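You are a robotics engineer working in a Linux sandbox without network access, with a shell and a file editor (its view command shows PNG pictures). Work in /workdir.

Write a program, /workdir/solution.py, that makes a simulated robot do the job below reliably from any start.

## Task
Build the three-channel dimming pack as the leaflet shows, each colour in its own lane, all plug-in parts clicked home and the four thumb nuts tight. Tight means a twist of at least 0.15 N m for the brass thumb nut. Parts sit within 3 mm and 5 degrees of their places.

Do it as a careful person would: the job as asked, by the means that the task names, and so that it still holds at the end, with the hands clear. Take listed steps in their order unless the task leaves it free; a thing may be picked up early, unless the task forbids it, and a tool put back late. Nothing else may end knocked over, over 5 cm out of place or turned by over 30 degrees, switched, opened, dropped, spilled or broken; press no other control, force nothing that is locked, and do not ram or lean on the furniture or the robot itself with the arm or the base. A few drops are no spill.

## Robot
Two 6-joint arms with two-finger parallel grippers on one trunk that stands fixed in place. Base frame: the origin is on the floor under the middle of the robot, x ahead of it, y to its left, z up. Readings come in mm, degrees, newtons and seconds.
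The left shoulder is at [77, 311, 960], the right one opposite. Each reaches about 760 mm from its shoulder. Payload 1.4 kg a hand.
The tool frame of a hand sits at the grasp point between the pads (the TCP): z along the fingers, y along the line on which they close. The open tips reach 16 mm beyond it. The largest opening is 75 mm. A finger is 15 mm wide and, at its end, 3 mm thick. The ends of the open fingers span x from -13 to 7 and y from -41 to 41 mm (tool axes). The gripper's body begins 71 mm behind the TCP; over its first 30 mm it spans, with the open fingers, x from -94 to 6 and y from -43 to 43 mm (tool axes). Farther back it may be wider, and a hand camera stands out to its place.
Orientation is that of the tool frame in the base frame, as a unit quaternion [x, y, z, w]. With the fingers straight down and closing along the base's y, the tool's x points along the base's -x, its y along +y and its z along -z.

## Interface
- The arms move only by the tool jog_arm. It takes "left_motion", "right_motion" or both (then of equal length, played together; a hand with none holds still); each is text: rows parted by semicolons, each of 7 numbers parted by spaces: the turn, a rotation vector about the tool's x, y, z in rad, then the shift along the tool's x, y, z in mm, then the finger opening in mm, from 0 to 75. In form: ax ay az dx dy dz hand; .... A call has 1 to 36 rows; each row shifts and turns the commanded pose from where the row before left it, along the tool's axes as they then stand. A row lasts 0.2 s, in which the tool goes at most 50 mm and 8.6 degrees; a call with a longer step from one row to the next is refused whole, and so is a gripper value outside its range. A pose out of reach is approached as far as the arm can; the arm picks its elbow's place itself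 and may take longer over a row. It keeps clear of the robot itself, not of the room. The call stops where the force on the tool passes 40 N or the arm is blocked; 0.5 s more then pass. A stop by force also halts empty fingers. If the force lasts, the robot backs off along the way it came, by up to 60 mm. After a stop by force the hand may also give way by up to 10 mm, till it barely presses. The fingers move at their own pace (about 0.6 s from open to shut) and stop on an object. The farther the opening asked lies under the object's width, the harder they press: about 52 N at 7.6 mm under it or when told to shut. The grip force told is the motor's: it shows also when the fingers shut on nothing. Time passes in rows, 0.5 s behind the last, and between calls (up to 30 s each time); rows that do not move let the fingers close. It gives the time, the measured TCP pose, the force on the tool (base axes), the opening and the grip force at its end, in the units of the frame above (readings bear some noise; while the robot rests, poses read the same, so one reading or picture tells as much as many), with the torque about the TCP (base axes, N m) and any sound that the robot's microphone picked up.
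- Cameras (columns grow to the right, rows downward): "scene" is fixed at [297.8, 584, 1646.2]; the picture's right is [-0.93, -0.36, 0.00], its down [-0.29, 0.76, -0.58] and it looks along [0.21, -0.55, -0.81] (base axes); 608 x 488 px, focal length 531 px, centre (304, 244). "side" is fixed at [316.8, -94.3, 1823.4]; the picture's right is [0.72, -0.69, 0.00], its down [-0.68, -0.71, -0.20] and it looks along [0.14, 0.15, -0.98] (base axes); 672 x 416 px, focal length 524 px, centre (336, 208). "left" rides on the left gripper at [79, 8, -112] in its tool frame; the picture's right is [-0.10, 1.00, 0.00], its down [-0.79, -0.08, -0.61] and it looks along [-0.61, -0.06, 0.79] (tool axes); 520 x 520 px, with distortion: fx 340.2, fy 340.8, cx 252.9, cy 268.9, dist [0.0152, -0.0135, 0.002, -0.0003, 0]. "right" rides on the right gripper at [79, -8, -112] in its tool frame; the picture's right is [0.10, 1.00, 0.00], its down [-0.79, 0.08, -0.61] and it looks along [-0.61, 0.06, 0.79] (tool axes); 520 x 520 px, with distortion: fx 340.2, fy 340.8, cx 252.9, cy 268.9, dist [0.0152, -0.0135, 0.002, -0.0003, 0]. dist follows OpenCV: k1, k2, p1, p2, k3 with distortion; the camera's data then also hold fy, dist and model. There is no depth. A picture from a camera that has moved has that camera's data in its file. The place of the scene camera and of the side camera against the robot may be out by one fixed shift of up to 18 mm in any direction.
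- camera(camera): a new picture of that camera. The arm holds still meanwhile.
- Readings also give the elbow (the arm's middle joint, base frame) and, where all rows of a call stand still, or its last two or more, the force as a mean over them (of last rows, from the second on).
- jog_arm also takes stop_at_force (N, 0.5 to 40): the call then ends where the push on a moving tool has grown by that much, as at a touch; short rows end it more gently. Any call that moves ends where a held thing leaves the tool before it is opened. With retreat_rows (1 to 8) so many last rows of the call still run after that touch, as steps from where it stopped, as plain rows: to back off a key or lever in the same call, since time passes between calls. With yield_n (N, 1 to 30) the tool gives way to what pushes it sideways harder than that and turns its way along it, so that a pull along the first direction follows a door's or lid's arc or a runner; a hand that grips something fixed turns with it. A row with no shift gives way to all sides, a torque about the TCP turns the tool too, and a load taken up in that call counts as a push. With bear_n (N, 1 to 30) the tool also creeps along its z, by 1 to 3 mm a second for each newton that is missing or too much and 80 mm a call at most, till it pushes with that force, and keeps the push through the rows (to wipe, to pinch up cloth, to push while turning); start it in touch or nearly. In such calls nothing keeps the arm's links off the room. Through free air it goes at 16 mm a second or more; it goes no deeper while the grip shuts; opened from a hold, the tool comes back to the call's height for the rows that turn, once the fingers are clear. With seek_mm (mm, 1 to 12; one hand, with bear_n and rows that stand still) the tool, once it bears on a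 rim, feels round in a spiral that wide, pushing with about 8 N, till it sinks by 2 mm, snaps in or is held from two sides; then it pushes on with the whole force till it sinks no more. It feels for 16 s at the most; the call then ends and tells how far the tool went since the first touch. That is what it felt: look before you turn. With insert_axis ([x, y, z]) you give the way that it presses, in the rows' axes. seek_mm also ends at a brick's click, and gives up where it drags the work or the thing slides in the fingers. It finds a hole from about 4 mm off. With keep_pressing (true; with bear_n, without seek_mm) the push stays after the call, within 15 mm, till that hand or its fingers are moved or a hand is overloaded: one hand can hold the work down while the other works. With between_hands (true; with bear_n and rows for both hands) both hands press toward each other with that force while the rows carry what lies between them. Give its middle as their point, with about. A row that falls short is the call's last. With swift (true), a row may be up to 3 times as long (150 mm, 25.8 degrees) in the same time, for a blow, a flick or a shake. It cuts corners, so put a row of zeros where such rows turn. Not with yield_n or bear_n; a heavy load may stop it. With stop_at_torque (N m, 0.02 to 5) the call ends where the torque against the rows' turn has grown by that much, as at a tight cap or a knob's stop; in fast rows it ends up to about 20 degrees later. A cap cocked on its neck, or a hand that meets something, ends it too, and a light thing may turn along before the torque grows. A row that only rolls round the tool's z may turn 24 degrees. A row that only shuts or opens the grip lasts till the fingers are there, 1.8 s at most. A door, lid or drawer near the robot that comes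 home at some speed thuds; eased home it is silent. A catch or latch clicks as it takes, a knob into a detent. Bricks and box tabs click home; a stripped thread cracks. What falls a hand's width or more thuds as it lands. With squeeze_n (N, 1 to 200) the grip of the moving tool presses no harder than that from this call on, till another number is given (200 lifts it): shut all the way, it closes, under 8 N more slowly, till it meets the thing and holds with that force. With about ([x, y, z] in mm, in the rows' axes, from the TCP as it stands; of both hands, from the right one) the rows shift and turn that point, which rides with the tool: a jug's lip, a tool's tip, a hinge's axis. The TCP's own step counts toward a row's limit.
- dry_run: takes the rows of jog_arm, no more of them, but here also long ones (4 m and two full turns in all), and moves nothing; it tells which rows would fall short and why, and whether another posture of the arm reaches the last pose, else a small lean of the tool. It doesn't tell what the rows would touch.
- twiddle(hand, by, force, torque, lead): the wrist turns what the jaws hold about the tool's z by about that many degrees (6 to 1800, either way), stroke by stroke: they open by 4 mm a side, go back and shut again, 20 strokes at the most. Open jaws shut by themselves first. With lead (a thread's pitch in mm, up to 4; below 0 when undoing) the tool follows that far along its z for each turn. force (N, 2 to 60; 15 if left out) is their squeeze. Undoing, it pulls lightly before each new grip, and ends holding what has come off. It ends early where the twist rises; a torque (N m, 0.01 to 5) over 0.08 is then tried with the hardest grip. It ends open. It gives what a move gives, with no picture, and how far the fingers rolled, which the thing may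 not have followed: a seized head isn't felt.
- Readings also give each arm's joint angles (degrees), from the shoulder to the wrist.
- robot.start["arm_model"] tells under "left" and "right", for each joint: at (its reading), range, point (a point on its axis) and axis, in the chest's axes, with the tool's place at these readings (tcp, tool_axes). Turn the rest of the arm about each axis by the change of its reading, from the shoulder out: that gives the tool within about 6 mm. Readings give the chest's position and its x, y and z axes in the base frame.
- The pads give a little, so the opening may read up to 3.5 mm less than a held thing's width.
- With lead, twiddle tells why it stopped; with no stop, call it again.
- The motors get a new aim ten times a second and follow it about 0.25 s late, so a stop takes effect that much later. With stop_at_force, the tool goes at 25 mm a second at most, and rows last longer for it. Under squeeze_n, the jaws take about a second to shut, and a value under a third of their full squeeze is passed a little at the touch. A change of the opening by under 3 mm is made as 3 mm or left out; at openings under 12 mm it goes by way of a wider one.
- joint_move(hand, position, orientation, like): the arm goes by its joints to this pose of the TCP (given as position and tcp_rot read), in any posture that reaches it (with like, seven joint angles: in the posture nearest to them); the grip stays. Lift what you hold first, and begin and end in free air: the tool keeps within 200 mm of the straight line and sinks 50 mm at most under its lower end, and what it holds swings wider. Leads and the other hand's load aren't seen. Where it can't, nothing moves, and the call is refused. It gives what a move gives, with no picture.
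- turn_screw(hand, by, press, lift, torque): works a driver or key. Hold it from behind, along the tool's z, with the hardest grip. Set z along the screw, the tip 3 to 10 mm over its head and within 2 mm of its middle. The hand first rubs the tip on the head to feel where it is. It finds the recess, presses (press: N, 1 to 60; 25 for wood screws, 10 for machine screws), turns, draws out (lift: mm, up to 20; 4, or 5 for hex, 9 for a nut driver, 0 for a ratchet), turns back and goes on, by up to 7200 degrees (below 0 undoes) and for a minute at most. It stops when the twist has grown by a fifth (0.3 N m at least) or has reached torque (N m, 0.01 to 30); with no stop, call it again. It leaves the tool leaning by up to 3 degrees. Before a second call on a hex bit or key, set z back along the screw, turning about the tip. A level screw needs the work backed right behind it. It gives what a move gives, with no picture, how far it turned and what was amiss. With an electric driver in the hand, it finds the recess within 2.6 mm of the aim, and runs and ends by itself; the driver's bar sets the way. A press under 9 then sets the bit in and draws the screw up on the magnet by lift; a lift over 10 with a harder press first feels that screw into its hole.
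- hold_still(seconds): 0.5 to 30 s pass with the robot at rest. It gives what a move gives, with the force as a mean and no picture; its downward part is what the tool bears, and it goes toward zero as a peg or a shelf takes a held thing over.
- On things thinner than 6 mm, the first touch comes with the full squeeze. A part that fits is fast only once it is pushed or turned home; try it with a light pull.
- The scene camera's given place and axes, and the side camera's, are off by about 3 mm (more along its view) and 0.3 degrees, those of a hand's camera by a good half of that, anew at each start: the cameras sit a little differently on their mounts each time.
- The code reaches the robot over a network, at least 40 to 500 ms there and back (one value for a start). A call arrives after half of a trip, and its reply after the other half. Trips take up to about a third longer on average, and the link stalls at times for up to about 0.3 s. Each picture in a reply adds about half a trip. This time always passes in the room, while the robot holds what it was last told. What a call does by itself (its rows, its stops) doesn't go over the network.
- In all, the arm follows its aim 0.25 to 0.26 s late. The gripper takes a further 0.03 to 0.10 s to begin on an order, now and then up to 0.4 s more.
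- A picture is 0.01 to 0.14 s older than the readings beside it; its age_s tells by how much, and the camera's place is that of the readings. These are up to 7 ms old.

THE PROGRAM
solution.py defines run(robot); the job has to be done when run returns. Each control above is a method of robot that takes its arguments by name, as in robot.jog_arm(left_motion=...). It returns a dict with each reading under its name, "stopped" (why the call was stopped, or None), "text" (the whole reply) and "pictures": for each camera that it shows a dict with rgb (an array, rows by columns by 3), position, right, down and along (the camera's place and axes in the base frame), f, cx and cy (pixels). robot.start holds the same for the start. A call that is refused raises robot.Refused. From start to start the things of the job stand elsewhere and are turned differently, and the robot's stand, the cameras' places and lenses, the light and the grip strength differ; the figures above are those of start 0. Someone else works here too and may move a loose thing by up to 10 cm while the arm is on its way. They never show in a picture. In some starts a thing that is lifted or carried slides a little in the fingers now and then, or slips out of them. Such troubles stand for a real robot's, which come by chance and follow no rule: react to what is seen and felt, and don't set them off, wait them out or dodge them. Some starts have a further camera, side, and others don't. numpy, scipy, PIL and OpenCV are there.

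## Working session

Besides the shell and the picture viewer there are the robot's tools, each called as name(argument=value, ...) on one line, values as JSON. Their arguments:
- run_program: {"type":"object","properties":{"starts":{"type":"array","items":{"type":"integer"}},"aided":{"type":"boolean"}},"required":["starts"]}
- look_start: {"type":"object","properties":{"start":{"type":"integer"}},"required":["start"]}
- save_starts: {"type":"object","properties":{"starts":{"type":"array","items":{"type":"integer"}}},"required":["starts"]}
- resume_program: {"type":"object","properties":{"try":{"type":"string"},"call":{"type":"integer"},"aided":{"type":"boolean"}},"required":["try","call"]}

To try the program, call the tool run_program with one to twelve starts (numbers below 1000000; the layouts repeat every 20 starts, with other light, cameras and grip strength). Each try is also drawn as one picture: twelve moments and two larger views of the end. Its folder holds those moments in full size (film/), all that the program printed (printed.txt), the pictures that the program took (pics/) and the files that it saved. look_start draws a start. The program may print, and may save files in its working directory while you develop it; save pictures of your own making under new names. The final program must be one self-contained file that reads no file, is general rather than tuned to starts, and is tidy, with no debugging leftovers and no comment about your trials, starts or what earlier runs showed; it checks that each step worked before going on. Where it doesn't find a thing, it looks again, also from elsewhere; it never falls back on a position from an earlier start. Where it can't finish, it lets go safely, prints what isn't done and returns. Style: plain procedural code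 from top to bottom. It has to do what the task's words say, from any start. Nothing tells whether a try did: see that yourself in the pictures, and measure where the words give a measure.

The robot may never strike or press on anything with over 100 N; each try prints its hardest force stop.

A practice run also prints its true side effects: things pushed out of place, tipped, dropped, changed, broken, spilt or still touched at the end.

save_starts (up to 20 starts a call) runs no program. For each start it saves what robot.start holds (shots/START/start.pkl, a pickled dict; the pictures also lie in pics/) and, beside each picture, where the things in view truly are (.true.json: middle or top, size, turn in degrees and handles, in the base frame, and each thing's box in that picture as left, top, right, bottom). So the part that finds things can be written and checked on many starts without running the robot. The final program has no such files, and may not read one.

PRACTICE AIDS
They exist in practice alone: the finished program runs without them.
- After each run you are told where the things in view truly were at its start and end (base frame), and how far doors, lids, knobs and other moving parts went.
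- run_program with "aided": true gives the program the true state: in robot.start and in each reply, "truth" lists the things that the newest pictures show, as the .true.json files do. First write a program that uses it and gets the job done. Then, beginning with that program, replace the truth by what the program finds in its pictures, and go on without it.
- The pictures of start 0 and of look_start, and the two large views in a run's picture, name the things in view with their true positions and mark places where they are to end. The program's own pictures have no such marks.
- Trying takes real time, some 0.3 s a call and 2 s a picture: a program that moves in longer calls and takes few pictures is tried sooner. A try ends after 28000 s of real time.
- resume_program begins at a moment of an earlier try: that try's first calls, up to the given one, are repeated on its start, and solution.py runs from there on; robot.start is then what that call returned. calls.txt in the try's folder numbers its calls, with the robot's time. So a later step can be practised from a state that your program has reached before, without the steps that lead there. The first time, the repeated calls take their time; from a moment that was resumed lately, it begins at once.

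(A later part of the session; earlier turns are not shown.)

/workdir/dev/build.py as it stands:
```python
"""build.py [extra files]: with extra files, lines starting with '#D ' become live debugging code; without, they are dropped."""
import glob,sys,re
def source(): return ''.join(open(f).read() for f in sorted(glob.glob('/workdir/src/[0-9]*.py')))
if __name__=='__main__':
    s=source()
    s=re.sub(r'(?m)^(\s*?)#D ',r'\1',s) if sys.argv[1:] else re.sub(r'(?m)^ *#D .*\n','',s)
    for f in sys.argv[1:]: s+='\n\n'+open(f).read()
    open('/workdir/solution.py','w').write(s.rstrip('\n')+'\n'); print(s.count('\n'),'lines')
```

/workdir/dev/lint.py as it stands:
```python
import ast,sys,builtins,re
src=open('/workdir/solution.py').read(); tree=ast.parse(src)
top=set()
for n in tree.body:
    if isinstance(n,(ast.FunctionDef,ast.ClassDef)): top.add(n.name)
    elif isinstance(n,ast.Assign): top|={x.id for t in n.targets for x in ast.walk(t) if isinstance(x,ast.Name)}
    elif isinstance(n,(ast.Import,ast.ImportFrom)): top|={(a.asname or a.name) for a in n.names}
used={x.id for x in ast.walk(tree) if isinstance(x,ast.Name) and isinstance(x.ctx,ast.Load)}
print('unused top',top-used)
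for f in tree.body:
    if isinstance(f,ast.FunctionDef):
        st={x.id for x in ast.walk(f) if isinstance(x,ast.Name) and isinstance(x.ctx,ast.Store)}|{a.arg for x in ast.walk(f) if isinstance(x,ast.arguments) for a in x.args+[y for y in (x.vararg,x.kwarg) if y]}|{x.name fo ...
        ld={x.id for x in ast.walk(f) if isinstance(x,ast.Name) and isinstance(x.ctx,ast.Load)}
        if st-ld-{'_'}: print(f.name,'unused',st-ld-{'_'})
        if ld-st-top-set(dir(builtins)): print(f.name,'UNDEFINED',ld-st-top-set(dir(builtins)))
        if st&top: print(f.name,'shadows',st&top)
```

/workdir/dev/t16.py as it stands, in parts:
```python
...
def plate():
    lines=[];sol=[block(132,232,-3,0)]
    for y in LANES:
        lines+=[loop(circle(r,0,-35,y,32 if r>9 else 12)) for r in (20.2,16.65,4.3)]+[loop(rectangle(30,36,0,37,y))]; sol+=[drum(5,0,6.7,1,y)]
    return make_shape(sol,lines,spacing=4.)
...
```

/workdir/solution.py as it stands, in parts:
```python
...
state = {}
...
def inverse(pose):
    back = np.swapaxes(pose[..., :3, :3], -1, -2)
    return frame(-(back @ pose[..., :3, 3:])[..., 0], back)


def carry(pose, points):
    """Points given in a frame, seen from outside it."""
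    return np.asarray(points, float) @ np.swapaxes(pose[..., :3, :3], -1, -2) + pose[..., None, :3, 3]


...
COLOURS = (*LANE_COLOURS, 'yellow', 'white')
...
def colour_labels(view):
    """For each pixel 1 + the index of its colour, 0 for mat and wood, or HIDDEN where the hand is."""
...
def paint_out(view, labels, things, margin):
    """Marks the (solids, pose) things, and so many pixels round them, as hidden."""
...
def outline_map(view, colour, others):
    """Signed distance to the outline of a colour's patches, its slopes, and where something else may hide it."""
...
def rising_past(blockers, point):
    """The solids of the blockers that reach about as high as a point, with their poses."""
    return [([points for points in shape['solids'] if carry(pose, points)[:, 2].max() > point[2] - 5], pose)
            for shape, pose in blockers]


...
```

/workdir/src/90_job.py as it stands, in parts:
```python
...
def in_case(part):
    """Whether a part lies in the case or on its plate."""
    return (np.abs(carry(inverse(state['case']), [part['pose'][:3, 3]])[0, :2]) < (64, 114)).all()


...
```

```bash
cd /workdir && grep -n "outline_map\|in_case" src/*.py && cat src/75_handle.py
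```

```text
src/65_find.py:46:def outline_map(view, colour, others):
src/65_find.py:184:    maps = [outline_map(view, colour, rising_past(others, point)) for view in views]
src/65_find.py:249:def spots_in_case(views):
src/68_stock.py:155:        take_stock(views, spots_in_case)
src/75_handle.py:20:    outlines, body, fits = [outline_map(view, part['colour'], in_front)], KINDS[part['kind']]['body'], []
src/90_job.py:29:def in_case(part):
src/90_job.py:41:            not in_case(part), part.get('blocked', 0), bool(covering(part)), not part.get('staged'),
# ---------------------------------------------------------------------------------------------------- handling parts

RUN_UP, LIGHT_GRIP, FULL_GRIP = 18., 12, 200


def turned_spread(turn, covariance):
    """A covariance given in a frame's axes, in outer axes."""
    both = np.kron(np.eye(2), turn)
    return both @ covariance @ both.T


def refit(view, part, pose, *priors):
    """The pose at which one view shows a part, or None. Each further prior is looser, and has to fit clearly better."""
    if part['kind'] == 'plate':
        fit = fit_edges([view], PLATE, pose, priors[-1], (), (14, 5, 2.5), 40)
        #D log('    refit plate match %.2f n %d'%(fit['match'],fit['count']),step_between(pose,fit['pose'])/U6)
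        return fit['pose'] if fit['match'] > .45 else None
    others = blockers_near(pose[:3, 3], part)
    in_front = rising_past(others, pose[:3, 3]) if 'grip' not in part else []
    outlines, body, fits = [outline_map(view, part['colour'], in_front)], KINDS[part['kind']]['body'], []
    for rank, prior in enumerate(priors):
        guess = fit_outlines([view], outlines, body, pose[None], prior)[0][0]
        for fit in (fit_edges([view], part['shape'], pose, prior, others, (10, 4, 2.5), 24),
                    fit_edges([view], part['shape'], pose, prior, others, (4, 2.5), 1, guess)):
            misfit = fit_outlines([view], outlines, body, fit['pose'][None], spread(.01, .01))[2][0]
            fits.append(dict(fit, score=fit['match'] - misfit - .12 * rank))
    fit = max(fits, key=lambda fit: fit['score'])
    labels = labels_at(view, colour_labels(view), carry(fit['pose'], .6 * body))
    coloured = (labels == 1 + COLOURS.index(part['colour'])).sum() / max((labels != HIDDEN).sum(), 1)
    #D log('    refit',part['kind'],np.array([f['score'] for f in fits]),'match %.2f n %d col %.2f'%(fit['match'],fit['count'],coloured),step_between(pose,fit['pose'])/U6)
    return fit['pose'] if fit['match'] > np.interp(coloured, (.4, .6, 1), (.55, .35, .27)) else None


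def along_sight(camera, pose, height):
    """The shift along a camera's line of sight that raises a pose by so much."""
    sight = unit((pose - camera)[:3, 3])
    return height * sight / min(sight[2], -.4)


def check_grip(view, fresh=False):
    """Makes sure that the part is still held, and measures whether it has slid in the fingers.

    One view tells little about depth and lean, so unless the grip is fresh they count only together with a shift
    across the line of sight.
    """
    part, turn, doubt = state[view['hand']]['held'], view['tool'][:3, :3], .9 if fresh else .25
    if abs(view['gap'] - part['gap']) > 3:
        raise Trouble(f'the {part["kind"]} has slipped')
    steady = turned_spread(turn, spread(doubt, (.1, 2 * doubt, .1)))
    slid = turned_spread(turn, spread((1.5, doubt, 1.5), (.1, 6, .1))) + spread((0, 0, 3), 0)
    before = view['tool'] @ part['grip']
    pose = refit(view, part, before, steady, slid)
    if pose is not None:
        step, sight = step_between(before, pose), unit((before - view['camera'])[:3, 3])
        depth = step[:3] @ sight
        if np.linalg.norm(step[:3] - depth * sight) < max(1.5, .3 * abs(depth)):
            step[:3] -= (.5 if fresh else 1) * depth * sight
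            step[3:] /= 1 if fresh else max(1, np.linalg.norm(step[3:]) / (1.5 * DEG))
        part['grip'] = inverse(view['tool']) @ nudged(before, step)


def creep(hand, goal, within):
    """Goes straight to a goal close by, and settles there."""
    for _ in range(3):
        if apart(tool_pose(hand), goal) > 3:
            follow(hand, straight(hand, tool_pose(hand), goal), .3, learn=.7)
    settle(hand, goal, within)
    #D log('    creep',step_between(tool_pose(hand),goal)/U6)


def pick(part, plan):
    """Takes a part up from where it lies."""
    hand, hold = plan['hand'], plan['turned'] @ plan['grasp']
    take_turn(hand)
    askew = plan.get('askew', 0)
    travel(hand, raised(part['pose'] @ hold, APPROACH), min(plan['width'] + OPENING + askew, 75.))
    doubt = spread((3, 3, 1), (.5, .5, 3)) if part['resting'] else spread((3, 3, 1.5), (2, 2, 3))
    view = look(hand)
    pose = refit(view, part, part['pose'], doubt)
    forget(part)
    if pose is None and not sight_blocked(hand, part['pose'] @ hold, height_map(obstacles())):
        raise Trouble(f'the {part["kind"]} is no longer there')
    pose = part['pose'] if pose is None else pose
    if part['kind'] in KINDS and KINDS[part['kind']]['round']:
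        pose = frame(along_sight(view['camera'], pose, -.8 * (pose - part['pose'])[2, 3])) @ pose
    creep(hand, raised(pose @ hold, APPROACH), 1.5)
    creep(hand, pose @ hold, .8)
    gap = set_gap(hand, 0, squeeze_n=LIGHT_GRIP if askew else FULL_GRIP)
    #D log('    shut',gap,'for',plan['width'],reading(hand,'grasp_force'))
    if not -4.5 < gap - plan['width'] < 2.5 + askew:
        raise Trouble(f'the fingers missed the {part["kind"]}')
    landed = carry(inverse(pose @ hold), [tool_pose(hand)[:3, 3]])[0]
    part.update(pose=pose @ plan['turned'], grip=frame(-landed * [1, 0, 1]) @ inverse(plan['grasp']), gap=gap)
    state[hand]['held'] = part
    follow(hand, straight(hand, tool_pose(hand), raised(pose @ hold, APPROACH)), .3)
    check_grip(look(hand), fresh=True)


def let_go(hand, pose, opening):
    """Opens the fingers, notes where the part stays, and draws the hand up."""
    part = state[hand].pop('held')
    del part['grip']
    part['pose'] = pose
    state['parts'].append(part)
    set_gap(hand, reading(hand, 'finger_gap') + opening)
    follow(hand, straight(hand, tool_pose(hand), raised(tool_pose(hand), APPROACH)), .3)


def letting_go(plan):
    """The tool's pose for a release: by the grip as measured, or as planned where the arm can't follow that."""
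    measured = plan['release'] @ inverse(state[plan['hand']]['held']['grip'])
    return measured if joint_slack(plan['hand'], measured) > 0 else plan['release'] @ plan['grasp']


def set_down(plan):
    """Puts the held part on the mat, to be taken again in another way."""
    hand = plan['hand']
    part = state[hand]['held']
    travel(hand, raised(letting_go(plan), 14))
    check_grip(look(hand))
    creep(hand, raised(letting_go(plan), -1.2), 1.5)
    part.update(examined=False, staged=part.get('staged', 0) + 1, resting=True)
    let_go(hand, plan['rest'], OPENING + 3)


def deflection(hand, force, point, torque=(0, 0, 0)):
    """How far past their place the joints must be aimed to exert a force at a point, and a torque in N mm."""
    return arm_jacobian(hand, read_joints(hand), point).T @ np.r_[force, torque] / STIFFNESS * 1.07


def move_case(pose):
    """Notes that the case, with all that is fitted to it, stands elsewhere."""
    pose = case_pose([*pose[:2, 3], rotation_vector(pose[:3, :3])[2]])
    for part in state['parts']:
        if part.get('fitted'):
            part['pose'] = pose @ inverse(state['case']) @ part['pose']
    state['case'] = pose


def see_case(view):
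    """The pose at which a view shows the case, going by the plate once that is on."""
    held, plate = state[view['hand']].get('held'), fitted_at(PLATE_SEAT)
    blockers = blockers_of(plate)[1:] + ([(held['shape'], view['tool'] @ held['grip'])] if held else [])
    shape, place = (PLATE, PLATE_SEAT) if plate else (CASE, np.eye(4))
    for shift, reaches, tries in ((2.5, (10, 5, 3), 20), (8, (30, 8, 3), 150)):
        prior = spread((shift, shift, 2.5), (.4, .4, shift / 3))
        fit = fit_edges([view], shape, state['case'] @ place, prior, blockers, reaches, tries)
        #D log('    case match %.2f n %d'%(fit['match'],fit['count']),step_between(state['case']@place,fit['pose'])/U6)
        if fit['count'] > 60 and fit['match'] > .52 and abs((fit['pose'] - state['case'] @ place)[2, 3]) < 6.5:
            move_case(fit['pose'] @ inverse(place))
            return fit['pose'] @ inverse(place)
    raise Trouble('the case could not be made out')


def check_reach(hand, goal, bias):
    """Refuses a goal that the arm can't take with the grip that it has, or keeps missing."""
    if joint_slack(hand, goal) < -1 or np.linalg.norm(bias[:3]) > 14:
        raise Trouble(f'the {hand} arm cannot bring the {state[hand]["held"]["kind"]} to its seat')


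def come_down(hand, goal, bias, depth=0.):
    """Descends evenly on the goal, aimed off by a bias, and on past it by a depth."""
    check_reach(hand, goal, bias)
    joints = straight(hand, raised(nudged(goal, bias), RUN_UP), raised(nudged(goal, bias), -depth))
    top = readings_for(hand, raised(nudged(goal, bias), RUN_UP))
    lag = state[hand]['droop'] + FRICTION * np.clip((joints[-1] - top) / (.8 * DEG), -1, 1)
    run_up = paced(hand, [state[hand]['aim'], top + state[hand]['droop']], .4)
    if not play(hand, np.vstack([run_up, paced(hand, np.vstack([top, joints]) + lag, .13)])):
        raise Trouble(f'the {hand} arm was stopped: {state["reply"]["stopped"]}')


def sight_seat(hand, seat):
    """Where one view shows a seat, and the step from there to the held part."""
    view = look(hand)
    check_grip(view)
    seen = (state['case'] if state[hand]['held']['kind'] == 'plate' else see_case(view)) @ seat
    return seen, step_between(seen, view['tool'] @ state[hand]['held']['grip'])


def line_up(hand, seat, height):
    """Rehearses the descent on a seat, by views that show both part and seat.

    Gives the seat as these views place it, and the bias with which the tool has to be aimed.
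    """
    part, seen, bias = state[hand]['held'], state['case'] @ seat, np.zeros(6)
    check_reach(hand, raised(seen, height) @ inverse(part['grip']), bias)
    travel(hand, raised(seen, height + RUN_UP) @ inverse(part['grip']))
    for count in range(1, 6):
        goal = raised(seen, height + 3 * (count == 1)) @ inverse(part['grip'])
        come_down(hand, goal, bias)
        miss = step_between(tool_pose(hand), goal)
        bias += miss * (.9, .55, .45, .45, .45)[count - 1]
        seen = nudged(seen, step_between(seen, sight_seat(hand, seat)[0]) / min(count, 2))
        #D log('    line_up miss',miss/U6,'off',step_between(seen,tool_pose(hand)@part['grip'])/U6)
        if count > 1 and np.linalg.norm(miss[:2]) < 1.3:
            break
    return seen, bias
```

```bash
cd /workdir && python3 - <<'EOF'
import sys
sys.path.insert(0,'/workdir/dev'); from sub import sub
sub('65', '''def outline_map(view, colour, others):
    """Signed distance to the outline of a colour's patches, its slopes, and where something else may hide it."""
    labels = paint_out(view, colour_labels(view).copy(), others, 0)
    own = np.uint8(labels == 1 + COLOURS.index(colour))
    hidden = cv2.dilate(np.uint8((labels > 0) & (own == 0)), np.ones((5, 5)))
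''', '''def outline_map(view, colour, others, on_board=False):
    """Signed distance to the outline of a colour's patches, its slopes, and where something else may hide it."""
    labels = paint_out(view, colour_labels(view).copy(), others, 0)
    own, backdrop = np.uint8(labels == 1 + COLOURS.index(colour)), on_board * (1 + COLOURS.index('green'))
    hidden = cv2.dilate(np.uint8((labels > 0) & (labels != backdrop) & (own == 0)), np.ones((5, 5)))
''')
sub('65', '''def identify(views, colour, point, names):''', '''def in_case(point):
    """Whether a point lies in the case or over it."""
    return (np.abs(carry(inverse(state['case']), [point])[0, :2]) < (64, 114)).all()


def identify(views, colour, point, names):''')
sub('65', "maps = [outline_map(view, colour, rising_past(others, point)) for view in views]", "maps = [outline_map(view, colour, rising_past(others, point), in_case(point)) for view in views]")
sub('90', '''def in_case(part):
    """Whether a part lies in the case or on its plate."""
    return (np.abs(carry(inverse(state['case']), [part['pose'][:3, 3]])[0, :2]) < (64, 114)).all()


''', '')
sub('90', "not in_case(part), part", "not in_case(part['pose'][:3, 3]), part")
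EOF
python3 dev/build.py && python3 dev/lint.py; grep -n '.\{121,\}' solution.py; cp tmp/solution_046.py /tmp/keep_046.py; grep -n "COLOURS =" src/*.py; cat src/55_room.py | sed -n 1,161p
```

```text
2337 lines
unused top {'run'}
src/45_models.py:73:LANE_COLOURS = ('red', 'green', 'blue')
src/45_models.py:74:COLOURS = (*LANE_COLOURS, 'yellow', 'white')
# ---------------------------------------------------------------------------------------------------- finding a way

MAP_CORNER, MAP_SIZE = np.array([0., -900.]), (1000, 1700)
HEADROOM = 62.
ELSEWHERE = np.array([(0, 0), (0, 0), (20, 12), (-20, 12), (25, -8), (-25, -8), (0, 20)]) * DEG
BAR = make_shape([block(260, 860, 815, 862, 30)], spacing=999)
TABLE = block(700, 1200, -99, -TABLE_DROP, 100)
MAT = block(310, 758, -TABLE_DROP, -MAT_DROP, -45.5, -8)
SURROUNDINGS = [block(900, 200, -99, 900, 0, -690), block(300, 300, -99, 40, 210, 585),
                *(block(100, 480, -99, 60 * k - 20, 145 + 20 * k, -10) for k in range(1, 7))]


def hand_points(gap):
    """Points on the outside of the gripper, its camera and the wrist, in the tool frame."""
    lengths = np.r_[0, np.cumsum(np.linalg.norm(np.diff(FINGER[:, :2], axis=0), axis=1))]
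    back = np.column_stack([np.interp(np.arange(0, lengths[-1] - 15, 6), lengths, column) for column in FINGER.T])
    front = [(z, FINGER_EDGE, np.interp(-z, -FINGER[:, 0], FINGER[:, 2])) for z in np.arange(FINGER[0, 0], -70, -7)]
    fingers = [[x, side * (gap / 2 + y), z] for z, x, thick in [*back, *front] for side in (-1, 1) for y in (0, thick)]
    body = [[x, y, z] for x in (-98, 10) for y in np.linspace(-48, 48, 7) for z in (-68, -100)]
    camera = [[x, y, z] for x, z in ((90, -100), (104, -118), (109, -128), (70, -114), (50, -116), (28, -116))
              for y in (-27, -9, 9, 27)]
    return np.vstack([fingers, body, camera, circle(45, -170, -44, count=6), circle(45, -250, -44, count=6)])


def height_map(things, swell=2):
    """The top of everything over each mm of the floor plan, for (solids, pose) pairs on the station."""
    tops = np.full(MAP_SIZE, 600, np.float32)
    placed = [carry(pose, points) for solids, pose in things for points in solids]
    for points in sorted(placed, key=lambda points: points[:, 2].max()):
        outline = cv2.convexHull(np.round((points[:, :2] - MAP_CORNER)[:, ::-1] * 8).astype(np.int32))
        cv2.fillConvexPoly(tops, outline, float(points[:, 2].max()), shift=3)
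    return cv2.dilate(tops, cv2.getStructuringElement(cv2.MORPH_ELLIPSE, (2 * swell + 1,) * 2))


def clearance(tops, poses, points):
    """How high the points of each pose stay over the map."""
    placed = carry(poses, points)
    cells = np.clip(np.rint(placed[..., :2] - MAP_CORNER).astype(int), 0, np.array(MAP_SIZE) - 1)
    return (placed[..., 2] - tops[cells[..., 0], cells[..., 1]]).min(-1)


def fixtures():
    """Table, mat, wall, cloth, leaflet, the rack that the plate comes on, the robot's bar, and the case."""
    if 'case' not in state:
        return [([TABLE], frame([500, 0, BOARD_Z]))]
    return [([TABLE, MAT, *SURROUNDINGS, *state['rack']], state['station']), (BAR['solids'], np.eye(4)),
            ([block(132, 232, -9, 0), *CASE['solids']], state['case'])]


def obstacles(without=()):
    return fixtures() + [(part['shape']['solids'], part['pose']) for part in state['parts']
                         if not any(part is other for other in without)]


def moving_points(hand):
    """The gripper with what it holds."""
    points, held = hand_points(state[hand]['gap']), state[hand].get('held')
    return np.vstack([points, carry(held['grip'], held['shape']['corners'])]) if held else points


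def overhead(pose, points):
    """The pose, lifted where needed so that the points pass over everything on the mat."""
    return raised(pose, max(0., BOARD_Z + HEADROOM - carry(pose, points)[:, 2].min()))


def travel(hand, goal, gap=None):
    """Takes the tool straight up, across and straight down to the goal."""
    if not state[hand]['anchored']:
        rise(hand)
    start, points = tool_pose(hand), moving_points(hand)
    tops = height_map(obstacles(), 8)
    for extra in (0, 25, 50, 90, 140):
        lift, drop = raised(overhead(start, points), extra), raised(overhead(goal, points), extra)
        across = np.linspace(readings_for(hand, lift), readings_for(hand, drop), 24)
        if min(clearance(tops, true_pose(hand, across[2:-2]), points).min(), body_room(hand, across[2:-2]).min()) > 8:
            break
    follow(hand, np.vstack([straight(hand, start, lift), across, straight(hand, drop, goal)]), gap=gap)


def rise(hand):
    """Lifts the tool clear of the work, and makes its commanded pose known if a stop has lost it."""
    start = tool_pose(hand)
    follow(hand, straight(hand, start, overhead(raised(start, 10.), moving_points(hand))), .5)
    if not state[hand]['anchored']:
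        anchor(hand)


def nudge(hand, step):
    """Shifts the commanded pose by a small step, if the joints have room, taking up the first one's backlash."""
    arm = state[hand]
    aim = arm_joints(hand, nudged(arm_pose(hand, arm['aim']), step))
    if (aim < JOINT_LOW).any() or (aim > JOINT_HIGH).any():
        return
    swing = aim[0] - arm['aim'][0]
    slack = arm['swing'] - arm_joints(hand, read_pose(hand))[0] + BACKLASH * np.sign(swing)
    aim[0] += slack * min(1, abs(swing) / (.04 * DEG)) ** 2
    if not play(hand, paced(hand, [arm['aim'], aim], .5)):
        raise Trouble(f'the {hand} arm was stopped: {state["reply"]["stopped"]}')


def settle(hand, goal, within):
    """Creeps up on a goal close by, without leaning on whatever may be in the way. It keeps on while too low."""
    spent = np.zeros(3)
    for count in range(8):
        error = step_between(tool_pose(hand), goal)
        askew = count < 4 and np.linalg.norm(error[3:]) > .6 * DEG
        shift = np.clip(spent + .9 * error[:3], -4, (4, 4, 14)) - spent
        if np.linalg.norm(shift) < .9 * within and not askew or count >= 4 and error[2] < 2:
            break
        nudge(hand, np.r_[shift, .8 * askew * error[3:]])
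        spent += shift


def park(hand):
    side = 1 if hand == 'left' else -1
    pose = frame(SHOULDER[hand] + [205, side * 115, 25], tool_turn(side * 20 * DEG, 0))
    if apart(tool_pose(hand), pose) > 40:
        travel(hand, pose)


def take_turn(hand):
    """Clears the other arm away so that this one can work, from a commanded pose that is made known anew."""
    park(HANDS[1 - HANDS.index(hand)])
    state[hand]['anchored'] = False


def bearing(hand, point):
    return math.atan2(point[1] - SHOULDER[hand][1], point[0] - SHOULDER[hand][0])


def viewpoint(hand, target, heading, slant, distance):
    """The reachable tool pose nearest to the wish that shows the target in the picture's free upper half."""
    turns, slants, ranges = (grid.ravel() for grid in np.meshgrid(
        np.arange(-180, 180, 10) * DEG, np.arange(-10, 71, 5) * DEG, distance * np.array([1, 1.15, 1.35, 1.6])))
    mount = camera_mount(hand)
    ray = mount[:3, :3] @ unit(np.array([0, -.4235, 1]))
    poses = frame(target, tool_turn(heading + turns, slants - math.atan2(-ray[0], ray[2])))
    poses = poses @ frame(-mount[:3, 3] - ranges[:, None] * ray)
    cost = np.abs(turns) * (.3 + math.sin(abs(slant))) + np.abs(slants - slant) + np.log(ranges / distance)
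    order = np.argsort(cost)
    eyes = (poses[order] @ mount)[:, :3, 3]
    order = order[~blocks_sight(BAR, raised(np.eye(4), 30), np.array(target, float), eyes, 15)]
    order = order[joint_slack(hand, poses[order]) > 5][:200]
    order = order[clearance(height_map(obstacles(), 10), poses[order], moving_points(hand)) > 20]
    order = order[carry(poses[order], moving_points(hand))[..., 2].min(-1) > BOARD_Z + 45]
    return poses[order[0]] if len(order) else None


def look_at(hand, target, heading, slant, distance):
    """A view of the target with the fingers wide open, or None if the arm can't get one.

    When setbacks repeat, heading and slant are varied so that the view is a new one.
    """
    turn, lean = ELSEWHERE[state['setbacks'] % len(ELSEWHERE)]
    pose = viewpoint(hand, target, heading + turn, slant + lean, distance)
    if pose is None:
        return None
    travel(hand, pose, 75.)
    return look(hand)
```

```bash
cd /workdir && cp solution.py tmp/solution_tidy_new.py && python3 dev/build.py dev/hooks.py dev/x6.py dev/x7.py && python3 -m py_compile solution.py
```

```text
2477 lines
```

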